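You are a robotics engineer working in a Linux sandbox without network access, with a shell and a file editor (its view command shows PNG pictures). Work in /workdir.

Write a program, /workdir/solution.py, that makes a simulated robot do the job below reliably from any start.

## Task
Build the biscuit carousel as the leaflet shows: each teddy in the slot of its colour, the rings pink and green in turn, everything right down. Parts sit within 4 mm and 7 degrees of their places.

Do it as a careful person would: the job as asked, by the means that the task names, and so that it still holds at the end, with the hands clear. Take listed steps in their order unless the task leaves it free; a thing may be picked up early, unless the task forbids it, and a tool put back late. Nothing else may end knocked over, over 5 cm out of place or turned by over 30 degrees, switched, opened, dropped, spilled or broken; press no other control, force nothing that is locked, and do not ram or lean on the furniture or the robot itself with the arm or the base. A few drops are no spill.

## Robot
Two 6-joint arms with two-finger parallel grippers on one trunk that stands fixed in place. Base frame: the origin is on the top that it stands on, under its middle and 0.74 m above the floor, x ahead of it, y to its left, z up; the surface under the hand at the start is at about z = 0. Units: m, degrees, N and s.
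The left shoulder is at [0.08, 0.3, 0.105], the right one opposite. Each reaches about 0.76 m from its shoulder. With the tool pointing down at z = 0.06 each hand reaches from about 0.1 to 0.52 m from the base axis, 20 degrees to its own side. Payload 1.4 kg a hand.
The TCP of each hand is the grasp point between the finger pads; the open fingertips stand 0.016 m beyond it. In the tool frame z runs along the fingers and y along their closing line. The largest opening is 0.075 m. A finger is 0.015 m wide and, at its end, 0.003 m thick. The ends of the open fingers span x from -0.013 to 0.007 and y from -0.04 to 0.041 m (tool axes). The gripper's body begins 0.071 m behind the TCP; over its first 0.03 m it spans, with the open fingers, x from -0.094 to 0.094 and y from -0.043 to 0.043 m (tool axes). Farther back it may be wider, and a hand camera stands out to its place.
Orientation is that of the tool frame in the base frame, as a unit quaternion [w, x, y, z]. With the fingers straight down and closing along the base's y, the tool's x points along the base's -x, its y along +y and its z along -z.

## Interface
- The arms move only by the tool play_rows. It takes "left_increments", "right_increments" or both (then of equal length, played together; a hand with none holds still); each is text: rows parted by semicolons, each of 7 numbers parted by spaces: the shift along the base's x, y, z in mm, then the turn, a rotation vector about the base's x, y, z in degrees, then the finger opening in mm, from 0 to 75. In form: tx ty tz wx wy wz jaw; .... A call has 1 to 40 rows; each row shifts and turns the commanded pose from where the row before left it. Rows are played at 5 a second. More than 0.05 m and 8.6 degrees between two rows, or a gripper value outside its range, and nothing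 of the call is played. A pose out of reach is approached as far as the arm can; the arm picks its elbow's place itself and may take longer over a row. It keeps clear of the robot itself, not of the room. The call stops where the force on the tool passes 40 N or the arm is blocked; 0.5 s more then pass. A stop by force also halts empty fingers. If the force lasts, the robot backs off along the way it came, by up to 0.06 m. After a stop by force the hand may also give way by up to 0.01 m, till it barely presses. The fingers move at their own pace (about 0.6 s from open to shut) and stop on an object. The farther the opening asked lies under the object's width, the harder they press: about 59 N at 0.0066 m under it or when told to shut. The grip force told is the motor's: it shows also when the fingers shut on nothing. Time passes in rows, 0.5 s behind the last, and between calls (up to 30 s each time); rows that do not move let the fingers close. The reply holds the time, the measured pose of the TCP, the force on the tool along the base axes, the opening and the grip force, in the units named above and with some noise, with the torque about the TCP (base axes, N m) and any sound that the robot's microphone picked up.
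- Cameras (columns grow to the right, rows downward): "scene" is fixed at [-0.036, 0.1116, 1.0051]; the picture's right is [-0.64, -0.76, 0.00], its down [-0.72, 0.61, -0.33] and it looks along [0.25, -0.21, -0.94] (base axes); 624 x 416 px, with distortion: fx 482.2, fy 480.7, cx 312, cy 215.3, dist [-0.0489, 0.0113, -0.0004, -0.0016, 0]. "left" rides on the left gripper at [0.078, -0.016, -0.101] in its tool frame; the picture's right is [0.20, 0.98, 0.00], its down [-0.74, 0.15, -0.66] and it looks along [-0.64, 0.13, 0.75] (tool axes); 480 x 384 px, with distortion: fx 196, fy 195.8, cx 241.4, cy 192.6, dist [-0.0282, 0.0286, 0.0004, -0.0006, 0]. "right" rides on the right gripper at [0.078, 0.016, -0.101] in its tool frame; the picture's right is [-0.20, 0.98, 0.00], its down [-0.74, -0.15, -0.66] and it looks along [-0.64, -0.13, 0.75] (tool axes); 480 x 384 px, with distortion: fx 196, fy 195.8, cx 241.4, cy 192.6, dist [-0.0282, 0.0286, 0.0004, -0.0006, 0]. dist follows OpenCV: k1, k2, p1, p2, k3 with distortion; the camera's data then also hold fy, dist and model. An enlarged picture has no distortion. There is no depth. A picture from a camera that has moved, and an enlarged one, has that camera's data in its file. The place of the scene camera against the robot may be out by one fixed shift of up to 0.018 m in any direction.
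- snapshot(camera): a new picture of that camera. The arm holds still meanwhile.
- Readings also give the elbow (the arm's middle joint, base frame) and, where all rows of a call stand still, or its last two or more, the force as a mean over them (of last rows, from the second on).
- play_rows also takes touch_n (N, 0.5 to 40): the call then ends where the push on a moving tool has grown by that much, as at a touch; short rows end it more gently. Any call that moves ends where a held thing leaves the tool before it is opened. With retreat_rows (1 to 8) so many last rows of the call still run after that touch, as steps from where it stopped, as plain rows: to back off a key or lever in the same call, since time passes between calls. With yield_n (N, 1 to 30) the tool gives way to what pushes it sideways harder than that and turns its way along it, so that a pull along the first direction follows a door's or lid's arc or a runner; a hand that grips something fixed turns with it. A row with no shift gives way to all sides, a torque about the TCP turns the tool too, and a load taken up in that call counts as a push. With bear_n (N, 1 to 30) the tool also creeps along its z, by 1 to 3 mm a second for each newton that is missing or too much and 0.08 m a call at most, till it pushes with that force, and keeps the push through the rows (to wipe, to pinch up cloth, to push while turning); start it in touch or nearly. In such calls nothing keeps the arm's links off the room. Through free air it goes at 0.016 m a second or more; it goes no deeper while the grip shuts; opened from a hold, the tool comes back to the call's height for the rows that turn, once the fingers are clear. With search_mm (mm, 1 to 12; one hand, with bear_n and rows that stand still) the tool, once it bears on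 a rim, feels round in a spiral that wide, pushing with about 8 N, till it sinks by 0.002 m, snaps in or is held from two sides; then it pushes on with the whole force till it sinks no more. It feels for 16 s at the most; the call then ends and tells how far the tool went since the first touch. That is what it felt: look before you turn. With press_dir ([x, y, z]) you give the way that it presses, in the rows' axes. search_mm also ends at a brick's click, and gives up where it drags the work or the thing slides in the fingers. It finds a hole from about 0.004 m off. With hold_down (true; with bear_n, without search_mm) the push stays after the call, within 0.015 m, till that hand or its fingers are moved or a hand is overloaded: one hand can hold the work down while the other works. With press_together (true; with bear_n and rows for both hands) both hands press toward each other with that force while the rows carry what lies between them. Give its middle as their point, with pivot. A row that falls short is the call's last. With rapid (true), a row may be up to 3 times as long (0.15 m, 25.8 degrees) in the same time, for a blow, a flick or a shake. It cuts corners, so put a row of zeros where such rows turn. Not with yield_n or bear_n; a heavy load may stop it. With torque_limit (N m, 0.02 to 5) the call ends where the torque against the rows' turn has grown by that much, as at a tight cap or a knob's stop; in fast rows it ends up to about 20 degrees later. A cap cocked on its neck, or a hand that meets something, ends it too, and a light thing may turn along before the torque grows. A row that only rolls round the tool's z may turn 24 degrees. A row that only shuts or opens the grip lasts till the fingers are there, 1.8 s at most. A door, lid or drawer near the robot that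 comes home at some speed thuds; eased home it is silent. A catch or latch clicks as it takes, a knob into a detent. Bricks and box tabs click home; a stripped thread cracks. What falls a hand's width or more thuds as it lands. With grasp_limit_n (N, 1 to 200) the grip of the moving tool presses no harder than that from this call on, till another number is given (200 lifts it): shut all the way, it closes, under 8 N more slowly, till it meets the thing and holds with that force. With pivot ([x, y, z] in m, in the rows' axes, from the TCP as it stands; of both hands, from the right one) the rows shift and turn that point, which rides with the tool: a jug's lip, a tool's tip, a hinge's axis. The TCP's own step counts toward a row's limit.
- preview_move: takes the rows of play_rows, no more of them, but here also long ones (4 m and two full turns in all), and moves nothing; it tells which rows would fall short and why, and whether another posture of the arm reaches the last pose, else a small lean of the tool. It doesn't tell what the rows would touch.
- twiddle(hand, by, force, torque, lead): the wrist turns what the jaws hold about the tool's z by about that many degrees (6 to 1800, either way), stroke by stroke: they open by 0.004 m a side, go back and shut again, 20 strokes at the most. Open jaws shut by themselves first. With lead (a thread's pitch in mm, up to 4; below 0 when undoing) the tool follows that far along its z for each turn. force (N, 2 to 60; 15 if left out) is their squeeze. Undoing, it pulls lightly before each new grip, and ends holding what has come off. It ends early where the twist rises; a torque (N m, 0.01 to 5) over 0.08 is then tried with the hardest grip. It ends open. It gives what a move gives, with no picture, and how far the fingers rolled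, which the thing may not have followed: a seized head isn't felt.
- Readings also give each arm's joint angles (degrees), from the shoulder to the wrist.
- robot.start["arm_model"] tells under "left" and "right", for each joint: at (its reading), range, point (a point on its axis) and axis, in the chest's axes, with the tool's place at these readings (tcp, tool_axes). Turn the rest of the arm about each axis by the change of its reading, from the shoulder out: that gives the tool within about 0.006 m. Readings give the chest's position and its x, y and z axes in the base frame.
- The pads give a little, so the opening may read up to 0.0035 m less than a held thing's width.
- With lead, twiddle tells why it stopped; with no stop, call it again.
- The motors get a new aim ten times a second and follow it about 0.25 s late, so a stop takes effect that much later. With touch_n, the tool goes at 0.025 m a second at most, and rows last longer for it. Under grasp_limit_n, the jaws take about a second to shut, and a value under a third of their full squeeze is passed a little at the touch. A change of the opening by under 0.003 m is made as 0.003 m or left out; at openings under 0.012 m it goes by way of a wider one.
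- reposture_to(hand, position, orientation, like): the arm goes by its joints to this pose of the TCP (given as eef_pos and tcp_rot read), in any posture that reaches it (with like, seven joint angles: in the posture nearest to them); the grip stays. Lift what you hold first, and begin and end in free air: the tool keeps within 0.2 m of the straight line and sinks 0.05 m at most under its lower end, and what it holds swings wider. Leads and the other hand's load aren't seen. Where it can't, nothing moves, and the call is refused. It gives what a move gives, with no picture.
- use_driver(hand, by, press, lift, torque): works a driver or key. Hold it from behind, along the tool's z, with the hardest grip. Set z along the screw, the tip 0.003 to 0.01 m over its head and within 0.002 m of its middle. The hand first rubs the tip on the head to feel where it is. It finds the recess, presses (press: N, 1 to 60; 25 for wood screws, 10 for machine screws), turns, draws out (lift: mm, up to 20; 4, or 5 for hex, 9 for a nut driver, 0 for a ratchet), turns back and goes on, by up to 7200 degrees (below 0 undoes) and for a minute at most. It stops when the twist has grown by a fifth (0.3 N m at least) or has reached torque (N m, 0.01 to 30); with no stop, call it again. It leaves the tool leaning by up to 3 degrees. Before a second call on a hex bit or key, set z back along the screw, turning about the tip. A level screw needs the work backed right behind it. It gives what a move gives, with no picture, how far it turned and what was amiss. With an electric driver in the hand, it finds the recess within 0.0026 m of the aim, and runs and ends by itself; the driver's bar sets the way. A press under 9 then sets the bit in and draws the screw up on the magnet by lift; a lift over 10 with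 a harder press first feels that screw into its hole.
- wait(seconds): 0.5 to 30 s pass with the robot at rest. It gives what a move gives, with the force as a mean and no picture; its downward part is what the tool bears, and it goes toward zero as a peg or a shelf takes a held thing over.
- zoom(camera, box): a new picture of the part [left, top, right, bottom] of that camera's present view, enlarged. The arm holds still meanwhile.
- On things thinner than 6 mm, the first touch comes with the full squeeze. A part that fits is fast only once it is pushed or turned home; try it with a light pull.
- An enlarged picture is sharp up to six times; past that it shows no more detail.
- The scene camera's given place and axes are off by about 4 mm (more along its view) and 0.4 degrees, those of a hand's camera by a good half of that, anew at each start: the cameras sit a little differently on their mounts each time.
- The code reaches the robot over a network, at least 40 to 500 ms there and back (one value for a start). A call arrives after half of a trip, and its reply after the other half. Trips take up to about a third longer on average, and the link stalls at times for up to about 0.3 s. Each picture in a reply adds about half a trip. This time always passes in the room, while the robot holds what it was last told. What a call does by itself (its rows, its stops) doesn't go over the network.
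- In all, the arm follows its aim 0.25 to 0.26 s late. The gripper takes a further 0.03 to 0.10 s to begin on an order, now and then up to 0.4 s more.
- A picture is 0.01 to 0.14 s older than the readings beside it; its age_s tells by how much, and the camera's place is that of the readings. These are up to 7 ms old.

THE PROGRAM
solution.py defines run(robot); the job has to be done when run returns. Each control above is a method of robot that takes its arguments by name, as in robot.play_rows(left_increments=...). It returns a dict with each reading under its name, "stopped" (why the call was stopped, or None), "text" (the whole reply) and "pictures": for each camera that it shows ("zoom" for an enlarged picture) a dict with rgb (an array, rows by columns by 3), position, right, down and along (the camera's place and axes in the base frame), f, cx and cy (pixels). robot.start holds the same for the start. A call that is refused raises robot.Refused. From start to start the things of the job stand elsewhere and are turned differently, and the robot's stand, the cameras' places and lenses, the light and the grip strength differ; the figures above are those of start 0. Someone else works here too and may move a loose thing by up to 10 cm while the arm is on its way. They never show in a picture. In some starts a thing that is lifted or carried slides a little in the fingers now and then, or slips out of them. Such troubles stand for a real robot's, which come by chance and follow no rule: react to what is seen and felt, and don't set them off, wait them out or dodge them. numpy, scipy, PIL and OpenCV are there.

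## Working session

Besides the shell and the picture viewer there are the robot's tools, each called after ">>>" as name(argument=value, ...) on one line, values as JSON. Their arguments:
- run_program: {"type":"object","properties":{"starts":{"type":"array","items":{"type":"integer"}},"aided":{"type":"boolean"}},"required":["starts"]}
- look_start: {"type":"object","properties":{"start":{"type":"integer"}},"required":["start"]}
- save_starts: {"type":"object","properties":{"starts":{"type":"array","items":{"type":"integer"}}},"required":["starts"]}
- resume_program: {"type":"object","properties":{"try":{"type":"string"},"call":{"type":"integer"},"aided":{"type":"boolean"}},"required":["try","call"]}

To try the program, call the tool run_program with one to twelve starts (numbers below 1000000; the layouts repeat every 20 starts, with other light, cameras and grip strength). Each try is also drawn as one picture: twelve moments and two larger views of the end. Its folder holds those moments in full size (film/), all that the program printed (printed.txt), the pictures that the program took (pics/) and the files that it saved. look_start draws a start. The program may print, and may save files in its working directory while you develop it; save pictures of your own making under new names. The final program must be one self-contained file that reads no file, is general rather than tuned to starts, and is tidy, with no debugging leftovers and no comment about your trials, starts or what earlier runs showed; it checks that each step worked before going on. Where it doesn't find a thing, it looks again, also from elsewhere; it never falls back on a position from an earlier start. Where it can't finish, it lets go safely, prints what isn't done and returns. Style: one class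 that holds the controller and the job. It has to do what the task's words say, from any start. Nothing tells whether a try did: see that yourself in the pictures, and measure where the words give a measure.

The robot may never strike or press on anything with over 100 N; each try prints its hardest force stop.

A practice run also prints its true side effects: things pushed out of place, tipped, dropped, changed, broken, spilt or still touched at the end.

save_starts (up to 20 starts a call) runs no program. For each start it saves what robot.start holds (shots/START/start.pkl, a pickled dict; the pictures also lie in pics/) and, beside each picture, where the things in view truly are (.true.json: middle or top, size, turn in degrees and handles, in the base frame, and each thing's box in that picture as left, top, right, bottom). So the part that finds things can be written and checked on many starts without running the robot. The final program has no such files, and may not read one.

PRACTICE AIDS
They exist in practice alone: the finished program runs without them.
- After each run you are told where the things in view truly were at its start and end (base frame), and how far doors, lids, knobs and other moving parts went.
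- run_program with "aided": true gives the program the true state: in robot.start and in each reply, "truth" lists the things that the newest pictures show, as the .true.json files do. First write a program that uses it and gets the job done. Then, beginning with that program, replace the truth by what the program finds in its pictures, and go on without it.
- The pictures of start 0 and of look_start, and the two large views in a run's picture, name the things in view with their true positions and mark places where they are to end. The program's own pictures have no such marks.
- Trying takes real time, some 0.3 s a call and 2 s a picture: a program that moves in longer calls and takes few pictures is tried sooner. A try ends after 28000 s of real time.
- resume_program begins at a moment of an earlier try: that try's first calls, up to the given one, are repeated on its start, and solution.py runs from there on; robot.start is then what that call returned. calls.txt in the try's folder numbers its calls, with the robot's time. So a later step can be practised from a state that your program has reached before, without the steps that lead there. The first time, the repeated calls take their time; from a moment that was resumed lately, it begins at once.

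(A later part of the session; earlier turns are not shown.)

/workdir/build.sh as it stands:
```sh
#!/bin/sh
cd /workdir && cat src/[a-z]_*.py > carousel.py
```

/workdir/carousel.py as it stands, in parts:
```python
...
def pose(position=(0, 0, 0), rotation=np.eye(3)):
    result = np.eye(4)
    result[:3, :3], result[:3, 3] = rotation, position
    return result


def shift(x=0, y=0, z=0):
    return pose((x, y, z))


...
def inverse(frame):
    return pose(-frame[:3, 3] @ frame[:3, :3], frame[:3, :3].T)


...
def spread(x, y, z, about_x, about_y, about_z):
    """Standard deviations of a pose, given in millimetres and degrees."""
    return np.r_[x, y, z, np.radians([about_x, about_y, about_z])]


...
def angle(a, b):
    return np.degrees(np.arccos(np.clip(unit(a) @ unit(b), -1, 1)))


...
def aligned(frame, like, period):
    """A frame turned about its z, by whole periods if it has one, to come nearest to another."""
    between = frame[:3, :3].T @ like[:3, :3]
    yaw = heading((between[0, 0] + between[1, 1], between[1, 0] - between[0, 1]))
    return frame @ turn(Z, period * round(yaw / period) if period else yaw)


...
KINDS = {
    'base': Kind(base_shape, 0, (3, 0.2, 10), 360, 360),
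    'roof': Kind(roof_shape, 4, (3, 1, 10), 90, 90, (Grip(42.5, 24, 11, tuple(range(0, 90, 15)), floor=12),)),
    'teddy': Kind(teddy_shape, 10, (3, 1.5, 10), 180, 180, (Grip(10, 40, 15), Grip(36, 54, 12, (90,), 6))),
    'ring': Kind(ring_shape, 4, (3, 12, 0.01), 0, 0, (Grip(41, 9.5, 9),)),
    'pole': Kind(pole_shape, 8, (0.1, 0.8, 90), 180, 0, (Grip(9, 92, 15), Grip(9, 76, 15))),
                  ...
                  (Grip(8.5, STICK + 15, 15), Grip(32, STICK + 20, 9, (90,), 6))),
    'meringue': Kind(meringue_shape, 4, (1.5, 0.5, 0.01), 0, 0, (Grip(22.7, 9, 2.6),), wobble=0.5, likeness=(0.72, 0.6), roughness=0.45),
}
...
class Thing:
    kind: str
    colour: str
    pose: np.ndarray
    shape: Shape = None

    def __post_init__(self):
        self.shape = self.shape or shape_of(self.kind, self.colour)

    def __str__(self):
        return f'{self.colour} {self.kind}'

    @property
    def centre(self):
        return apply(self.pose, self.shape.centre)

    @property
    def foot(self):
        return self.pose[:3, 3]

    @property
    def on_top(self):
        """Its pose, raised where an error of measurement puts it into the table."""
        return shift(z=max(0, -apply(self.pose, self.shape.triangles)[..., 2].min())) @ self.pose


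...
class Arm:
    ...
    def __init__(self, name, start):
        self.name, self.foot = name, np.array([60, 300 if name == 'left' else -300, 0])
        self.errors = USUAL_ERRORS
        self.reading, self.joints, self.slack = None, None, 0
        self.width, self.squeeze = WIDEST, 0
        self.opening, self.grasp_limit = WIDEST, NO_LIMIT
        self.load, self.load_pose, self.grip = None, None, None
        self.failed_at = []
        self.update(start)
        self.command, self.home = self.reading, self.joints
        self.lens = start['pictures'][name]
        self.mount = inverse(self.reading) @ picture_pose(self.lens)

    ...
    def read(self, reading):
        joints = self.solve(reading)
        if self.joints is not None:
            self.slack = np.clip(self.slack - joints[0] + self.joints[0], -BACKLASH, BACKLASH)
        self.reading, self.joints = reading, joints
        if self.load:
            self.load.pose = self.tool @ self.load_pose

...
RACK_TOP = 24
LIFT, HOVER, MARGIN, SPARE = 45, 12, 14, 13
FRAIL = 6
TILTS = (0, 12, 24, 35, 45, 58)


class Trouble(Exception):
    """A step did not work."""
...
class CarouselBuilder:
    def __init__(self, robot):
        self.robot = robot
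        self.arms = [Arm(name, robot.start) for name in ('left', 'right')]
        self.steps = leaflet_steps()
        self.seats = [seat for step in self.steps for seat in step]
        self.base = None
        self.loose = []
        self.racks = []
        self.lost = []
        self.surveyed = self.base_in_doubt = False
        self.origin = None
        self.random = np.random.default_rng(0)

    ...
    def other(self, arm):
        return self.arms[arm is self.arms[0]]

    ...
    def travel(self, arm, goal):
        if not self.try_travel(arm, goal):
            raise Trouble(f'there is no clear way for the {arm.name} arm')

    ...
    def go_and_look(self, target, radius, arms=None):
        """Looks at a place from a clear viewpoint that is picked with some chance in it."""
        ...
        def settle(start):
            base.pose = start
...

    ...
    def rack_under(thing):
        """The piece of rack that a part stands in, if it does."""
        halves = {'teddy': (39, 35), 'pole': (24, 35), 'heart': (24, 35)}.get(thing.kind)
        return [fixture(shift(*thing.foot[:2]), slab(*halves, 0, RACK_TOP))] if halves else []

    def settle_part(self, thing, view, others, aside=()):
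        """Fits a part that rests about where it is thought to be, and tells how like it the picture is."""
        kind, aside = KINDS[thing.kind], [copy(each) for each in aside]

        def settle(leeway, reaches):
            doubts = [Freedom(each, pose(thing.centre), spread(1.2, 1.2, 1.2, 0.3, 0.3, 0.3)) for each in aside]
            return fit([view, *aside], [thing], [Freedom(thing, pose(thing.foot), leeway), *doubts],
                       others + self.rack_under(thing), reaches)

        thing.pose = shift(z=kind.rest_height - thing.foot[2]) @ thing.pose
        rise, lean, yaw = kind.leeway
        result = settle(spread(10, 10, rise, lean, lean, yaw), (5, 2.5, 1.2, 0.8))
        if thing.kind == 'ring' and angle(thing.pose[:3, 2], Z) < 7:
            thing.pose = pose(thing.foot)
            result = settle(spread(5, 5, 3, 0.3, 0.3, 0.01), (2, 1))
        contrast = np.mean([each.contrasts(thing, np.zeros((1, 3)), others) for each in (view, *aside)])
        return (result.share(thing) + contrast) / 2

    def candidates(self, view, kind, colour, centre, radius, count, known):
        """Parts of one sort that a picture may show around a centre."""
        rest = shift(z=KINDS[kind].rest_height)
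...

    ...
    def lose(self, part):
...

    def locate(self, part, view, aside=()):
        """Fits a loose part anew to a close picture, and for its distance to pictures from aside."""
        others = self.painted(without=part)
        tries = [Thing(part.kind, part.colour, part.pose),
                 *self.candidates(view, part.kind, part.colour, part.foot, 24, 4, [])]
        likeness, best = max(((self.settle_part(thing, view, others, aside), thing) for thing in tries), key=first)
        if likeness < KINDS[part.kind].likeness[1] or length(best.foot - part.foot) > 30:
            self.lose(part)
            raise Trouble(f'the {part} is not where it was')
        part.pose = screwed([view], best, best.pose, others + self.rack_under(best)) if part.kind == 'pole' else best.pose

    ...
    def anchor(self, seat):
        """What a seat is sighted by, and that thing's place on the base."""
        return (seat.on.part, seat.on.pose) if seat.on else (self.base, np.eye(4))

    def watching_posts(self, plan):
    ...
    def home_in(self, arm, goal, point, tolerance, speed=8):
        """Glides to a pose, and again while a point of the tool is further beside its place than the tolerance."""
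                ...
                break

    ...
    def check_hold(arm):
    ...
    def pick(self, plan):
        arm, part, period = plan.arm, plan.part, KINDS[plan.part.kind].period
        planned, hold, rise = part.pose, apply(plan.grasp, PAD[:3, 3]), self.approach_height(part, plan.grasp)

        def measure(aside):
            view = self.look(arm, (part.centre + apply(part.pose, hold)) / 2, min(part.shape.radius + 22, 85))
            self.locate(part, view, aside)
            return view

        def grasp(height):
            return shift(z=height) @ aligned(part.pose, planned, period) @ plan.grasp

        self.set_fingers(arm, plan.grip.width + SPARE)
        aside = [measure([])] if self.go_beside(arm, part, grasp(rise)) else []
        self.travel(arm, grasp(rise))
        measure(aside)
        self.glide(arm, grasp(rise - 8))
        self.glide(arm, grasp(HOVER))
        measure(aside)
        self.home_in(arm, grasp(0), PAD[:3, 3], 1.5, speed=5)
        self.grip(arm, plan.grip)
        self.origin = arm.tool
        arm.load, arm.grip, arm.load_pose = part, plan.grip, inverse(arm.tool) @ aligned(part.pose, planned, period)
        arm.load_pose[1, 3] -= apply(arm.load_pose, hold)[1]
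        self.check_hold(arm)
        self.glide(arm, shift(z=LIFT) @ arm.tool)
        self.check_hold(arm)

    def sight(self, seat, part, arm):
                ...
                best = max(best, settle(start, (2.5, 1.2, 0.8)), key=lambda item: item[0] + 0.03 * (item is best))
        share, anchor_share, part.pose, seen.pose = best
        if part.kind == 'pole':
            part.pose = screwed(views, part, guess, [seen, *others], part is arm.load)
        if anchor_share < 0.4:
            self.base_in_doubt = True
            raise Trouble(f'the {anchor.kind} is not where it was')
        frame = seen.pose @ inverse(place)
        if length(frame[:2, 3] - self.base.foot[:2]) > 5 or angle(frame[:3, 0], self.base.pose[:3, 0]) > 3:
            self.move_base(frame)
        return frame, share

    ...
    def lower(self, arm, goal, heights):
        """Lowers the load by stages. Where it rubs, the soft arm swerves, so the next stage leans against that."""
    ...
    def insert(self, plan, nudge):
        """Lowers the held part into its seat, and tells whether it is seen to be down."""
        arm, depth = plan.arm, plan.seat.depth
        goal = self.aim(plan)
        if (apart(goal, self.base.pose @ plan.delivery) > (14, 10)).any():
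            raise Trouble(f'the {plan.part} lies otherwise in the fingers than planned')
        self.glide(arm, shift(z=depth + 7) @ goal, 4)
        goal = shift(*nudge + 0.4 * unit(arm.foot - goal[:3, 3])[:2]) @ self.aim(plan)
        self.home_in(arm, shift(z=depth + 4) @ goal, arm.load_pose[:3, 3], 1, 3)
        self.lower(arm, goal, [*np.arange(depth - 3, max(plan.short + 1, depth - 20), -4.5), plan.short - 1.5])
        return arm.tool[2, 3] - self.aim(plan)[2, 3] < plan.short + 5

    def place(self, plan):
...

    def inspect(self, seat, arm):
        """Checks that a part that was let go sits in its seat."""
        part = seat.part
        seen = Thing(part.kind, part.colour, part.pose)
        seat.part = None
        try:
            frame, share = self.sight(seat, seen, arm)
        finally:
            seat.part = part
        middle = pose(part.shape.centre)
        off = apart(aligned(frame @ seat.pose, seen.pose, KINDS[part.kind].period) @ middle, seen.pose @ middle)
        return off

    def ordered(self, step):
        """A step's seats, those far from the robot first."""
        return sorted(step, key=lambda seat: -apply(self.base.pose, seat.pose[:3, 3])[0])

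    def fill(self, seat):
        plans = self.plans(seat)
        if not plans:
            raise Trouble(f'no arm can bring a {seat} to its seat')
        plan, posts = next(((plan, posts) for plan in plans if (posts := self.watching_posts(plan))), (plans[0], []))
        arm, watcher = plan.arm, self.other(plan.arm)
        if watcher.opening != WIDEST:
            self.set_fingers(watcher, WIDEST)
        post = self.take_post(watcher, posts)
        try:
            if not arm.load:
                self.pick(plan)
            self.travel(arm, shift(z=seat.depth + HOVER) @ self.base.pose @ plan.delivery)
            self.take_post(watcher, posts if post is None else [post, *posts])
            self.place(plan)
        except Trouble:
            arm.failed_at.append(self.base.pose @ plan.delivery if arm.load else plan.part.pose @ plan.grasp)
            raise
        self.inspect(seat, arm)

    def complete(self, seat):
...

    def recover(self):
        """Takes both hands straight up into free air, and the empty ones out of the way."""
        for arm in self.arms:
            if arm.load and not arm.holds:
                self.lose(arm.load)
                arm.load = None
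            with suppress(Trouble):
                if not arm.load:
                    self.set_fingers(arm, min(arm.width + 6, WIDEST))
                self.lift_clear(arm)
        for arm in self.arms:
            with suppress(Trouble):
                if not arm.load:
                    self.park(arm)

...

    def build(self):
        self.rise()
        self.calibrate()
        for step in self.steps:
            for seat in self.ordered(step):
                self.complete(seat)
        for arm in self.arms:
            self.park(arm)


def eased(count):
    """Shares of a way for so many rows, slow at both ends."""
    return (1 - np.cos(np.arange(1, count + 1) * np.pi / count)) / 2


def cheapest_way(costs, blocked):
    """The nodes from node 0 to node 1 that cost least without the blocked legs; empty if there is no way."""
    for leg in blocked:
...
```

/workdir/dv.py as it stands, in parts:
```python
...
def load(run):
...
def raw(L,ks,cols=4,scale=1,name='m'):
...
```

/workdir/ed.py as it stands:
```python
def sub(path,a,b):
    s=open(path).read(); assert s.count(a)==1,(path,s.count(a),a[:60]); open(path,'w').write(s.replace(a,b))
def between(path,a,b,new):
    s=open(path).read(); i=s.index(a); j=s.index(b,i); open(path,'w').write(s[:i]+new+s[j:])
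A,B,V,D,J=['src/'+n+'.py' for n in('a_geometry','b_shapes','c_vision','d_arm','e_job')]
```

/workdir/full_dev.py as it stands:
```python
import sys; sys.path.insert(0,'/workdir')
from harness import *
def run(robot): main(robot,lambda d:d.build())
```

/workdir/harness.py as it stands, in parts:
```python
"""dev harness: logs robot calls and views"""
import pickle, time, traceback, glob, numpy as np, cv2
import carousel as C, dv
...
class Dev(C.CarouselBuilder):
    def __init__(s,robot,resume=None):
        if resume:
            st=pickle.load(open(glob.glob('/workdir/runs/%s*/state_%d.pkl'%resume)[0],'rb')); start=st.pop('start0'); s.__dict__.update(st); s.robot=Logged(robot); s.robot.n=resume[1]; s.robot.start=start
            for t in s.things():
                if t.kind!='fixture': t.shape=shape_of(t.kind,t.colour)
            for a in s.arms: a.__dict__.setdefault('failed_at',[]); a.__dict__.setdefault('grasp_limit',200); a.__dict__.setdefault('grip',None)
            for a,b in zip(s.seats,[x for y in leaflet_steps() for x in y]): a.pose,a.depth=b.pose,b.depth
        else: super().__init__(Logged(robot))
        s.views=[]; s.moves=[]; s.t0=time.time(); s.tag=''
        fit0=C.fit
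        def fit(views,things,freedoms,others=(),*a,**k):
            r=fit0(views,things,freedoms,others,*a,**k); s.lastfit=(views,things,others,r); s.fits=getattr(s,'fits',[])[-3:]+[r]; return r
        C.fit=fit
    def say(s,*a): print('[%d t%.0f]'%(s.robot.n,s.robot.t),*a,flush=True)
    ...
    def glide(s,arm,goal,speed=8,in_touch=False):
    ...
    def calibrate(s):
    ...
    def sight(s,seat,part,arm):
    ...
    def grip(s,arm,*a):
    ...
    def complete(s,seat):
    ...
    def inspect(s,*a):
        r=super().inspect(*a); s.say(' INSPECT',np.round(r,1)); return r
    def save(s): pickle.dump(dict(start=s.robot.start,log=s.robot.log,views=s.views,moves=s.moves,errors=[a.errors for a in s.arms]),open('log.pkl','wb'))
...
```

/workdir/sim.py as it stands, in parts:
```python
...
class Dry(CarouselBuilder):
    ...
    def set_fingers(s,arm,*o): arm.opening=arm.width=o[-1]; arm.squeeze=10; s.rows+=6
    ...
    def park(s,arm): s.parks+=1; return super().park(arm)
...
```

```bash
cd /workdir; export OMP_NUM_THREADS=1 OPENBLAS_NUM_THREADS=1; python3 - <<'E'
from ed import *
sub(J,"""        return (seat.on.part, seat.on.pose) if seat.on else (self.base, np.eye(4))
""","""        thing = seat.on.part if seat.on else self.base
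        return thing, inverse(self.base.pose) @ thing.pose
""")
sub(J,"angle(frame[:3, 0], self.base.pose[:3, 0]) > 3:","angle(frame[:3, 0], self.base.pose[:3, 0]) > 5:")
sub(J,"< plan.short + 5\n","< plan.short + min(0.35 * depth, 5)\n")
sub(B,"wobble=0.5, likeness","wobble=1.5, likeness")
sub(J,"        self.origin = None\n","")
sub(D,"self.load, self.load_pose, self.grip = None, None, None","self.load = self.load_pose = self.grip = self.taken_from = None")
sub(J,"""        self.origin = arm.tool
        arm.load, arm.grip, arm.load_pose = part, plan.grip, inverse(arm.tool) @ aligned(part.pose, planned, period)
""","""        arm.taken_from = aligned(part.pose, planned, period)
        arm.load, arm.grip, arm.load_pose = part, plan.grip, inverse(arm.tool) @ arm.taken_from
""")
sub(J,"""        self.glide(arm, shift(z=LIFT) @ arm.tool)
        self.check_hold(arm)
""","""        free = plan.seat.pose[2, 3] + plan.seat.depth + HOVER - part.foot[2]
        self.glide(arm, shift(z=max(LIFT, free) if part.perched else LIFT) @ arm.tool)
        self.check_hold(arm)

    def let_go(self, arm, rise):
        self.set_fingers(arm, arm.grip.width + SPARE)
        arm.load = None
        self.glide(arm, shift(z=rise) @ arm.tool)

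    def put_back(self, arm):
        goal = arm.taken_from @ inverse(arm.load_pose)
        self.travel(arm, shift(z=LIFT) @ goal)
        self.home_in(arm, shift(z=RACK_TOP - 3) @ goal, arm.load_pose[:3, 3], 1, 4)
        self.lower(arm, goal, (12, 6, 0))
        self.let_go(arm, LIFT)
""")
sub(J,"""        self.set_fingers(arm, plan.grip.width + SPARE)
        arm.load = None
        self.loose.remove(part)
        seat.part, part.pose = part, aligned(self.base.pose @ seat.pose, part.pose, KINDS[part.kind].period)
        self.glide(arm, shift(z=seat.depth + HOVER + 15 - plan.short) @ arm.tool)
""","""        part.perched = True
        self.let_go(arm, seat.depth + HOVER + 15 - plan.short)
""")
between(J,"    def inspect(self, seat, arm):","    def ordered(",'''    def inspect(self, seat, part, arm):
        """Takes a part that was let go as seated if the hands see it so, from where they are or from elsewhere."""
        period, middle = KINDS[part.kind].period, pose(part.shape.centre)
        for attempt in range(3):
            if attempt:
                self.go_and_look(part.centre, 100, [(arm, self.other(arm))[attempt - 1]])
            seated = part.pose = aligned(self.base.pose @ seat.pose, part.pose, period)
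            frame, share = self.sight(seat, part, arm)
            off = apart(aligned(frame @ seat.pose, part.pose, period) @ middle, part.pose @ middle)
            if share > 0.4 and (off < TOLERANCE).all():
                self.loose.remove(part)
                seat.part, part.pose = part, aligned(self.base.pose @ seat.pose, seated, period)
                return
        if share < 0.4:
            self.lose(part)
        raise Trouble(f'the {part} does not sit in its seat')

''')
sub(J,"        self.inspect(seat, arm)\n","        self.inspect(seat, plan.part, arm)\n")
sub(J,"FRAIL = 6\n","FRAIL = 6\nTOLERANCE = (4, 7)\n")
sub(B,"""    shape: Shape = None

""","""    shape: Shape = None
    perched: bool = False  # it was let go on the carousel

""")
sub(J,"""        thing.pose = shift(z=kind.rest_height - thing.foot[2]) @ thing.pose
        rise, lean, yaw = kind.leeway
        result = settle(spread(10, 10, rise, lean, lean, yaw), (5, 2.5, 1.2, 0.8))
        if thing.kind == 'ring' and angle(thing.pose[:3, 2], Z) < 7:
""","""        if not thing.perched:
            thing.pose = shift(z=kind.rest_height - thing.foot[2]) @ thing.pose
        rise, lean, yaw = (4, 8, kind.leeway[2]) if thing.perched else kind.leeway
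        result = settle(spread(10, 10, rise, lean, lean, yaw), (5, 2.5, 1.2, 0.8))
        if thing.kind == 'ring' and not thing.perched and angle(thing.pose[:3, 2], Z) < 7:
""")
sub(J,"if halves else []","if halves and not thing.perched else []")
sub(J,"""        tries = [Thing(part.kind, part.colour, part.pose),
                 *self.candidates(view, part.kind, part.colour, part.foot, 24, 4, [])]
""","""        tries = [copy(part), *self.candidates(view, part.kind, part.colour, part.foot, 24, 0 if part.perched else 4, [])]
""")
sub(J,"""        if not plans:
            raise Trouble""","""        if not plans:
            self.empty_hands()
            raise Trouble""")
sub(J,"""    def recover(self):
""","""    def empty_hands(self):
        for arm in self.arms:
            if arm.load:
                self.put_back(arm)

    def recover(self):
""")
between(J,"    def build(self):","\n\ndef eased",'''    def build(self):
        try:
            self.rise()
            self.calibrate()
            for step in self.steps:
                for seat in self.ordered(step):
                    self.complete(seat)
        except (Trouble, self.robot.Refused) as trouble:
            print(f'Stopping: {trouble}.')
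            with suppress(Trouble, self.robot.Refused):
                self.empty_hands()
        for arm in self.arms:
            with suppress(Trouble, self.robot.Refused):
                self.park(arm)
        undone = [str(seat) for seat in self.seats if not seat.part]
        print(f'Not in place: {", ".join(undone)}.' if undone else 'The carousel is built.')
''')
s=open('harness.py').read()
s=s.replace("""        r=super().inspect(*a); s.say(' INSPECT',np.round(r,1)); return r""","""        ap=C.apart
        def apart(a,b):
            r=ap(a,b)
            if sys._getframe(1).f_code.co_name=='inspect': s.say(' INSPECT',np.round(r,1))
            return r
        C.apart=apart
        try: return super().inspect(*a)
        finally: C.apart=ap""").replace("import pickle, time,","import sys, pickle, time,").replace("a.__dict__.setdefault('grip',None)","a.__dict__.setdefault('grip',None); a.__dict__.setdefault('taken_from',None)")
open('harness.py','w').write(s)
E
./build.sh; cat sim.py | head -80
```

```text
"""kinematic dry run of planning and routes, no vision"""
import sys,pickle,time,traceback
from dv import *
from carousel import *
import lay
class Dry(CarouselBuilder):
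    rows=0
    def play(s,arm,path,in_touch=False):
        s.rows+=len(path)+3
        for q in path: assert room_to_turn(q)>-1,('limit',np.degrees(q))
        arm.read(arm.tool_at(path[-1]))
    def set_fingers(s,arm,*o): arm.opening=arm.width=o[-1]; arm.squeeze=10; s.rows+=6
    def look(s,*a): s.rows+=3
    def locate(s,*a): pass
    def sight(s,seat,part,arm): s.rows+=6; return s.base.pose,1
    def pick(s,p): s.p=p; s.w=p.width; super().pick(p)
    def take_post(s,w,p): s.post=super().take_post(w,p); return s.post
    def park(s,arm): s.parks+=1; return super().park(arm)
def make(n,cls=Dry):
    start=pickle.load(open(f'shots/{n}/start.pkl','rb')); d=cls(type('R',(),dict(start=start))); t=lay.truth(n); rng=np.random.default_rng(n)
    c,yaw,_=t['carousel base'][0]; d.base=Thing('base','white',shift(*c[:2])@turn(Z,yaw+90)); P=[]
    srt=lambda k:sorted(t[k],key=lambda a:a[0][1])
    for (c,yaw,_),col in zip(srt('carousel teddy'),rng.permutation(SLOT_COLOURS)): P.append(Thing('teddy',str(col),shift(*c[:2],10)@turn(Z,yaw)))
    for c,yaw,_ in srt('striped sugar pole'): P.append(Thing('pole','red',shift(*c[:2],8)))
    c=srt('striped sugar pole')[0][0]; P.append(Thing('heart','pink',shift(c[0],c[1]-52,10)@turn(Z,90)))
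    c,yaw,_=srt('meringue')[-1]; F=shift(*c[:2],4)@turn(Z,yaw+90)
    P+=[Thing('meringue','pale',F@shift(y=-50*k)) for k in range(4)]+[Thing('roof','pink',F@shift(125,-75))]
    R=[c for c,_,_ in t['ring biscuit']]
    while len(R)<5:
        c=np.array([rng.uniform(130,300),d.base.foot[1]+rng.uniform(150,400),8])
        if min(length(c-r) for r in R)>70 and length(c[:2]-(60,300))>130: R.append(c)
    for c,col in zip(R,rng.permutation(['pink']*3+['green']*2)): P.append(Thing('ring',str(col),shift(*c[:2],c[2]-8)))
    d.loose=P; d.racks=[r for p in P for r in d.rack_under(p)]; d.parks=0; d.rise(); d.surveyed=True
    return d
def azt(T): z=T[:3,2]; return '%d/%d'%(heading(-T[:3,0]+z*(1,1,0)),angle(z,-Z))
if __name__=='__main__':
  for n in eval(sys.argv[1]):
    d=make(n); out=[]; t0=time.time()
    for step in d.steps:
        for seat in d.ordered(step):
            try:
                d.fill(seat); p=d.p; out.append('%s%s:%.0f(%d%s)%s'%(seat.kind[0],p.arm.name[0].upper(),p.cost,angle(p.grasp[:3,2],-Z),'+%d'%p.short if p.short else '','!' if d.post is None else ''))
            except (Trouble,AssertionError) as e:
                out.append('[%s %s]'%(seat,e))
                for a in d.arms: a.load=None; a.read(a.tool_at(a.joints_for(d.tucked(a,0))))
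                if not seat.part:
                    part=[p for p in d.loose if (p.kind,p.colour)==(seat.kind,seat.colour)][0]; d.loose.remove(part); seat.part=part; part.pose=d.base.pose@seat.pose
    print(n,*out,'| sim %.0fs cpu %.0fs parks %d'%(d.rows/5,time.time()-t0,d.parks),flush=True)
```

```bash
cd /workdir; export OMP_NUM_THREADS=1 OPENBLAS_NUM_THREADS=1; python3 - <<'E'
s=open('sim.py').read()
s=s.replace("def set_fingers(s,arm,*o): arm.opening=arm.width=o[-1]; arm.squeeze=10; s.rows+=6","def set_fingers(s,arm,o,l=200): arm.opening=o; arm.width=o or s.p.grip.width; arm.squeeze=10; s.rows+=6").replace("s.w=p.width; ","")
s=s.replace("def sight(s,seat,part,arm): s.rows+=6; return s.base.pose,1","def sight(s,seat,part,arm): s.rows+=6; return s.base.pose,1")
open('sim.py','w').write(s)
E
python3 sim.py "[2]" & python3 sim.py "[8]"; wait; cp full_dev.py solution.py
```

```text
2 rR:13(45+8) rR:10(34) rR:8(24) rR:9(24) rR:12(34)! tR:15(24) tR:16(34) tR:12(24) tR:13(24) pR:7(34) pR:8(34) pR:8(34) pR:9(45) rR:7(24) mR:13(24) mR:14(24) mR:14(24) mR:13(24) hR:13(34) | sim 850s cpu 65s parks 9
8 rL:14(45+8) rL:11(34) rL:9(24) rL:10(24) rL:15(11) tL:14(11) tL:13(24) tL:13(11) tL:12(24) pL:7(34) pL:6(34) pL:6(34) pL:6(34) rR:8(34) mL:14(34) mL:15(34) mR:15(24) mL:16(45) hL:11(45) | sim 821s cpu 80s parks 3
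```

>>> run_program(starts=[0,2,5,8,10,13], aided=true)

```text
start 0: the program ran to its end; ended at 935 s after 647 calls; force stops 0; side effects: none; picture: runs/034_start0/film.png
truly, at the start (base frame, m): carousel base middle [0.342, -0.109, 0.065], turned -89.0 degrees; carousel teddy middle [0.351, 0.125, 0.042], turned -90.0 degrees; striped sugar pole middle [0.419, 0.248, 0.067], turned -90.0 degrees; meringue middle [0.22, -0.274, 0.017], turned -89.0 degrees; carousel teddy middle [0.351, 0.245, 0.042], turned -90.0 degrees; striped sugar pole middle [0.416, 0.203, 0.067], turned -90.0 degrees; meringue middle [0.221, -0.324, 0.017], turned -89.0 degrees; carousel teddy middle [0.351, 0.065, 0.042], turned -90.0 degrees; striped sugar pole middle [0.416, 0.155, 0.067], turned -90.0 degrees; meringue middle [0.222, -0.374, 0.017], turned -89.0 degrees; carousel teddy middle [0.351, 0.185, 0.042], turned -90.0 degrees; striped sugar pole middle [0.416, 0.107, 0.067], turned -90.0 degrees; ring biscuit middle [0.239, 0.288, 0.014], turned -178.0 degrees; ring biscuit middle [0.281, 0.155, 0.016], turned -90.0 degrees; ring biscuit middle [0.279, 0.061, 0.016], turned 14.0 degrees; ring biscuit middle [0.069, 0.151, 0.008], turned -159.0 degrees
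truly, at the end (base frame, m): carousel base middle [0.34, -0.109, 0.065], turned -88.0 degrees; carousel teddy middle [0.351, 0.125, 0.042], turned -90.0 degrees; striped sugar pole middle [0.419, 0.248, 0.067], turned -90.0 degrees; meringue middle [0.22, -0.274, 0.017], turned -89.0 degrees; carousel teddy middle [0.351, 0.238, 0.049], turned -93.0 degrees; striped sugar pole middle [0.416, 0.203, 0.067], turned -90.0 degrees; meringue middle [0.221, -0.324, 0.017], turned -89.0 degrees; carousel teddy middle [0.398, -0.108, 0.047], turned -89.0 degrees; striped sugar pole middle [0.416, 0.155, 0.067], turned -90.0 degrees; meringue middle [0.222, -0.374, 0.017], turned -89.0 degrees; carousel teddy middle [0.351, 0.184, 0.042], turned -90.0 degrees; striped sugar pole middle [0.416, 0.107, 0.067], turned -90.0 degrees; meringue middle [0.223, -0.424, 0.017], turned -89.0 degrees; ring biscuit middle [0.339, -0.11, 0.1], turned 58.0 degrees; ring biscuit middle [0.34, -0.11, 0.052], turned -148.0 degrees; ring biscuit middle [0.34, -0.109, 0.068], turned 31.0 degrees
placed 6 retries 10 real 1413

start 2: the program ran to its end; ended at 1127 s after 681 calls; force stops 0; side effects: none; picture: runs/034_start2/film.png
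truly, at the start (base frame, m): carousel base middle [0.352, -0.26, 0.065], turned -92.0 degrees; carousel teddy middle [0.401, -0.034, 0.042], turned -91.0 degrees; striped sugar pole middle [0.468, 0.091, 0.067], turned -91.0 degrees; meringue middle [0.243, -0.431, 0.017], turned -89.0 degrees; carousel teddy middle [0.403, 0.086, 0.042], turned -91.0 degrees; striped sugar pole middle [0.467, 0.043, 0.067], turned -91.0 degrees; meringue middle [0.244, -0.481, 0.017], turned -89.0 degrees; carousel teddy middle [0.401, -0.094, 0.042], turned -91.0 degrees; striped sugar pole middle [0.467, -0.005, 0.067], turned -91.0 degrees; meringue middle [0.245, -0.531, 0.017], turned -89.0 degrees; carousel teddy middle [0.402, 0.026, 0.042], turned -91.0 degrees; striped sugar pole middle [0.466, -0.053, 0.067], turned -91.0 degrees; meringue middle [0.246, -0.581, 0.017], turned -89.0 degrees; ring biscuit middle [0.342, 0.089, 0.016], turned -10.0 degrees; ring biscuit middle [0.332, -0.003, 0.016], turned -91.0 degrees; ring biscuit middle [0.311, -0.104, 0.016], turned -86.0 degrees
truly, at the end (base frame, m): carousel base middle [0.352, -0.26, 0.065], turned -92.0 degrees; carousel teddy middle [0.294, -0.257, 0.047], turned -93.0 degrees; striped sugar pole middle [0.307, -0.298, 0.067], turned -142.0 degrees; meringue middle [0.306, -0.296, 0.129], turned -66.0 degrees; carousel teddy middle [0.349, -0.318, 0.047], turned 179.0 degrees; striped sugar pole middle [0.314, -0.214, 0.067], turned -123.0 degrees; meringue middle [0.317, -0.211, 0.129], turned -22.0 degrees; carousel teddy middle [0.41, -0.263, 0.047], turned -94.0 degrees; meringue middle [0.39, -0.307, 0.129], turned -34.0 degrees; striped sugar pole middle [0.398, -0.221, 0.067], turned -93.0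 degrees; meringue middle [0.399, -0.222, 0.129], turned -4.0 degrees; ring biscuit middle [0.352, -0.26, 0.1], turned -2.0 degrees; carousel roof middle [0.353, -0.26, 0.133], turned -96.0 degrees; heart topper middle [0.354, -0.26, 0.172], turned -95.0 degrees; lined tin middle [0.332, -0.505, 0.005], turned -89.0 degrees; carousel leaflet middle [0.615, -0.237, 0.133], turned -90.0 degrees
placed 19 retries 0 real 1535

start 5: the program ran to its end; ended at 1520 s after 972 calls; force stops 0; side effects: none; picture: runs/034_start5/film.png
truly, at the start (base frame, m): carousel base middle [0.352, 0.008, 0.065], turned -90.0 degrees; carousel teddy middle [0.401, 0.225, 0.042], turned -90.0 degrees; striped sugar pole middle [0.466, 0.351, 0.067], turned -90.0 degrees; meringue middle [0.275, -0.152, 0.017], turned -94.0 degrees; carousel teddy middle [0.401, 0.345, 0.042], turned -90.0 degrees; striped sugar pole middle [0.466, 0.303, 0.067], turned -90.0 degrees; meringue middle [0.271, -0.202, 0.017], turned -94.0 degrees; carousel teddy middle [0.401, 0.165, 0.042], turned -90.0 degrees; striped sugar pole middle [0.466, 0.255, 0.067], turned -90.0 degrees; meringue middle [0.267, -0.252, 0.017], turned -94.0 degrees; carousel teddy middle [0.401, 0.285, 0.042], turned -90.0 degrees; striped sugar pole middle [0.466, 0.207, 0.067], turned -90.0 degrees; meringue middle [0.263, -0.302, 0.017], turned -94.0 degrees; ring biscuit middle [0.331, 0.337, 0.016], turned -90.0 degrees; ring biscuit middle [0.331, 0.255, 0.016], turned -90.0 degrees; ring biscuit middle [0.331, 0.173, 0.016], turned -90.0 degrees
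truly, at the end (base frame, m): carousel base middle [0.35, 0.008, 0.065], turned -90.0 degrees; carousel teddy middle [0.292, 0.008, 0.047], turned -90.0 degrees; striped sugar pole middle [0.393, -0.034, 0.067], turned -146.0 degrees; meringue middle [0.39, 0.051, 0.129], turned -120.0 degrees; carousel teddy middle [0.35, -0.05, 0.047], turned 179.0 degrees; striped sugar pole middle [0.392, 0.05, 0.067], turned -139.0 degrees; meringue middle [0.393, -0.032, 0.129], turned -76.0 degrees; carousel teddy middle [0.408, 0.007, 0.047], turned -89.0 degrees; striped sugar pole middle [0.307, 0.05, 0.067], turned -124.0 degrees; meringue middle [0.306, 0.049, 0.129], turned 74.0 degrees; carousel teddy middle [0.35, 0.065, 0.047], turned 0.0 degrees; striped sugar pole middle [0.308, -0.035, 0.067], turned -125.0 degrees; meringue middle [0.309, -0.035, 0.129], turned -31.0 degrees; ring biscuit middle [0.349, 0.007, 0.068], turned -136.0 degrees; ring biscuit middle [0.35, 0.007, 0.052], turned -136.0 degrees; ring biscuit middle [0.35, 0.008, 0.1], turned -135.0 degrees
placed 19 retries 1 real 1872

start 8: the program ran to its end; ended at 1167 s after 733 calls; force stops 0; side effects: none; picture: runs/034_start8/film.png
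truly, at the start (base frame, m): carousel base middle [0.349, 0.044, 0.065], turned -89.0 degrees; carousel teddy middle [0.353, 0.275, 0.042], turned -88.0 degrees; striped sugar pole middle [0.414, 0.403, 0.067], turned -88.0 degrees; meringue middle [0.223, -0.109, 0.017], turned -90.0 degrees; carousel teddy middle [0.35, 0.395, 0.042], turned -88.0 degrees; striped sugar pole middle [0.416, 0.355, 0.067], turned -88.0 degrees; meringue middle [0.223, -0.159, 0.017], turned -90.0 degrees; carousel teddy middle [0.355, 0.215, 0.042], turned -88.0 degrees; striped sugar pole middle [0.417, 0.307, 0.067], turned -88.0 degrees; meringue middle [0.223, -0.209, 0.017], turned -90.0 degrees; carousel teddy middle [0.351, 0.335, 0.042], turned -88.0 degrees; striped sugar pole middle [0.422, 0.256, 0.067], turned -88.0 degrees; ring biscuit middle [0.28, 0.385, 0.016], turned -88.0 degrees; ring biscuit middle [0.282, 0.303, 0.016], turned -88.0 degrees; ring biscuit middle [0.273, 0.197, 0.016], turned 20.0 degrees; ring biscuit middle [0.218, 0.342, 0.016], turned -88.0 degrees
truly, at the end (base frame, m): carousel base middle [0.347, 0.044, 0.065], turned -89.0 degrees; carousel teddy middle [0.29, 0.042, 0.047], turned -88.0 degrees; striped sugar pole middle [0.304, 0.003, 0.067], turned -151.0 degrees; meringue middle [0.387, -0.001, 0.129], turned -62.0 degrees; carousel teddy middle [0.349, -0.014, 0.047], turned -179.0 degrees; striped sugar pole middle [0.391, 0.085, 0.067], turned -148.0 degrees; meringue middle [0.393, 0.082, 0.129], turned -4.0 degrees; carousel teddy middle [0.405, 0.045, 0.047], turned -88.0 degrees; striped sugar pole middle [0.389, 0.001, 0.067], turned -139.0 degrees; meringue middle [0.302, 0.005, 0.129], turned 10.0 degrees; carousel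 teddy middle [0.346, 0.102, 0.047], turned -179.0 degrees; striped sugar pole middle [0.306, 0.087, 0.067], turned -116.0 degrees; meringue middle [0.309, 0.089, 0.129], turned -65.0 degrees; ring biscuit middle [0.348, 0.043, 0.068], turned -131.0 degrees; ring biscuit middle [0.348, 0.043, 0.084], turned -131.0 degrees; ring biscuit middle [0.347, 0.044, 0.036], turned -54.0 degrees
placed 19 retries 0 real 1580

start 10: the program ran to its end; ended at 1445 s after 771 calls; force stops 0; side effects: none; picture: runs/034_start10/film.png
truly, at the start (base frame, m): carousel base middle [0.38, -0.056, 0.065], turned -89.0 degrees; carousel teddy middle [0.401, 0.175, 0.042], turned -90.0 degrees; striped sugar pole middle [0.466, 0.301, 0.067], turned -90.0 degrees; meringue middle [0.243, -0.22, 0.017], turned -88.0 degrees; carousel teddy middle [0.401, 0.295, 0.042], turned -90.0 degrees; striped sugar pole middle [0.466, 0.253, 0.067], turned -90.0 degrees; meringue middle [0.244, -0.27, 0.017], turned -88.0 degrees; carousel teddy middle [0.401, 0.115, 0.042], turned -90.0 degrees; striped sugar pole middle [0.466, 0.205, 0.067], turned -90.0 degrees; meringue middle [0.246, -0.32, 0.017], turned -88.0 degrees; carousel teddy middle [0.401, 0.235, 0.042], turned -90.0 degrees; striped sugar pole middle [0.466, 0.157, 0.067], turned -90.0 degrees; meringue middle [0.247, -0.37, 0.017], turned -88.0 degrees; ring biscuit middle [0.332, 0.389, 0.008], turned 47.0 degrees; ring biscuit middle [0.331, 0.205, 0.016], turned -90.0 degrees; ring biscuit middle [0.331, 0.123, 0.016], turned -90.0 degrees
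truly, at the end (base frame, m): carousel base middle [0.377, -0.055, 0.065], turned -89.0 degrees; carousel teddy middle [0.32, -0.057, 0.047], turned -89.0 degrees; striped sugar pole middle [0.423, -0.095, 0.067], turned -156.0 degrees; meringue middle [0.416, -0.01, 0.129], turned -143.0 degrees; carousel teddy middle [0.378, -0.113, 0.047], turned 1.0 degrees; striped sugar pole middle [0.418, -0.011, 0.067], turned -119.0 degrees; meringue middle [0.331, -0.018, 0.129], turned -21.0 degrees; carousel teddy middle [0.432, -0.055, 0.047], turned -89.0 degrees; striped sugar pole middle [0.338, -0.1, 0.067], turned -129.0 degrees; meringue middle [0.341, -0.103, 0.129], turned 21.0 degrees; carousel teddy middle [0.376, 0.003, 0.047], turned 0.0 degrees; striped sugar pole middle [0.333, -0.016, 0.067], turned -115.0 degrees; meringue middle [0.425, -0.094, 0.129], turned -8.0 degrees; ring biscuit middle [0.378, -0.056, 0.068], turned -13.0 degrees; ring biscuit middle [0.378, -0.056, 0.052], turned -134.0 degrees; ring biscuit middle [0.377, -0.055, 0.036], turned -133.0 degrees
placed 19 retries 3 real 1887

start 13: the program ran to its end; ended at 54 s after 17 calls; force stops 0; side effects: none; picture: runs/034_start13/film.png
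truly, at the start (base frame, m): carousel base middle [0.313, -0.108, 0.065], turned -91.0 degrees; carousel teddy middle [0.351, 0.125, 0.042], turned -90.0 degrees; striped sugar pole middle [0.416, 0.251, 0.067], turned -90.0 degrees; meringue middle [0.206, -0.272, 0.017], turned -87.0 degrees; carousel teddy middle [0.351, 0.245, 0.042], turned -90.0 degrees; striped sugar pole middle [0.416, 0.203, 0.067], turned -90.0 degrees; meringue middle [0.208, -0.322, 0.017], turned -87.0 degrees; carousel teddy middle [0.351, 0.065, 0.042], turned -90.0 degrees; striped sugar pole middle [0.416, 0.155, 0.067], turned -90.0 degrees; meringue middle [0.21, -0.372, 0.017], turned -87.0 degrees; carousel teddy middle [0.351, 0.185, 0.042], turned -90.0 degrees; striped sugar pole middle [0.416, 0.107, 0.067], turned -90.0 degrees; ring biscuit middle [0.263, 0.325, 0.008], turned -78.0 degrees; ring biscuit middle [0.281, 0.155, 0.016], turned -90.0 degrees; ring biscuit middle [0.293, 0.039, 0.016], turned -113.0 degrees; ring biscuit middle [0.15, 0.225, 0.008], turned -117.0 degrees
truly, at the end (base frame, m): carousel base middle [0.313, -0.108, 0.065], turned -91.0 degrees; carousel teddy middle [0.351, 0.125, 0.042], turned -90.0 degrees; striped sugar pole middle [0.416, 0.251, 0.067], turned -90.0 degrees; meringue middle [0.206, -0.272, 0.017], turned -87.0 degrees; carousel teddy middle [0.351, 0.245, 0.042], turned -90.0 degrees; striped sugar pole middle [0.416, 0.203, 0.067], turned -90.0 degrees; meringue middle [0.208, -0.322, 0.017], turned -87.0 degrees; carousel teddy middle [0.351, 0.065, 0.042], turned -90.0 degrees; striped sugar pole middle [0.416, 0.155, 0.067], turned -90.0 degrees; meringue middle [0.21, -0.372, 0.017], turned -87.0 degrees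; carousel teddy middle [0.351, 0.185, 0.042], turned -90.0 degrees; striped sugar pole middle [0.416, 0.107, 0.067], turned -90.0 degrees; meringue middle [0.213, -0.422, 0.017], turned -87.0 degrees; ring biscuit middle [0.263, 0.325, 0.008], turned -78.0 degrees; ring biscuit middle [0.281, 0.155, 0.016], turned -90.0 degrees; ring biscuit middle [0.293, 0.039, 0.016], turned -113.0 degrees
placed 0 retries 0 real 47
```

```bash
cd /workdir; cat runs/034_start13/dev.txt | cut -c1-200; for s in 0 5 10; do echo == $s; grep -n "Trying\|Stopping\|STOPPED\|MOVEBASE\|SOUND\|SHORT" runs/034_start$s/dev.txt | cut -c1-170; done
```

```text
Stopping: the left arm did not get where it was sent.
Not in place: pink ring, green ring, pink ring, green ring, pink ring, purple teddy, yellow teddy, pink teddy, green teddy, red pole, red pole, red pole, red pole, pink roof, pale meringue, pale merin
[17 t54] real 47 s
== 0
19:Trying again: the pink ring is not where it was.
114:Trying again: the right arm did not get where it was sent.
117:Trying again: the right arm did not get where it was sent.
120:Trying again: the right arm did not get where it was sent.
219:Trying again: the green teddy does not go in.
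273:Trying again: the green teddy does not go in.
329:Trying again: the green teddy does not go in.
381:Trying again: the green teddy does not go in.
432:Trying again: the green teddy does not go in.
445:Trying again: the base is not where it was.
447:Stopping: the green teddy could not be placed.
== 5
181:[312 t563] MOVEBASE [-3.6  5.7  2.7  0.1 -0.2 -0.8] TRUE [350.   8.  65.] yaw -90.0 tilt 0
184:[316 t568] MOVEBASE [ 1.4 -4.8  0.1 -0.3  0.1  0.7] TRUE [350.   8.  65.] yaw -90.0 tilt 0
306:   STOPPED stopped in row 5 (right hand): the held thing left the tool; the commanded pose is now the measured one
307:Trying again: the right arm stopped: stopped in row 5 (right hand): the held thing left the tool; the commanded pose is now the measured one.
== 10
136:Trying again: the purple teddy is not where it was.
212:[391 t784] MOVEBASE [-4.7  1.9 -1.3 -0.1  0.1 -0. ] TRUE [377. -55.  65.] yaw -89.0 tilt 0
245:Trying again: the red pole lies otherwise in the fingers than planned.
358:   STOPPED stopped in row 1 (left hand): the held thing left the tool; the commanded pose is now the measured one
359:Trying again: the left arm stopped: stopped in row 1 (left hand): the held thing left the tool; the commanded pose is now the measured one.
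437:[734 t1379] MOVEBASE [ 4.1 -3.5 -0.7 -0.6 -1.   1.8] TRUE [377. -55.  65.] yaw -89.0 tilt 0
```

```bash
cd /workdir; export OMP_NUM_THREADS=1 OPENBLAS_NUM_THREADS=1; python3 - <<'E'
import dv
L=dv.load('034_start13'); print(len(L['views'])); dv.raw(L,range(12),4,0.8)
E
```

```text
4
```

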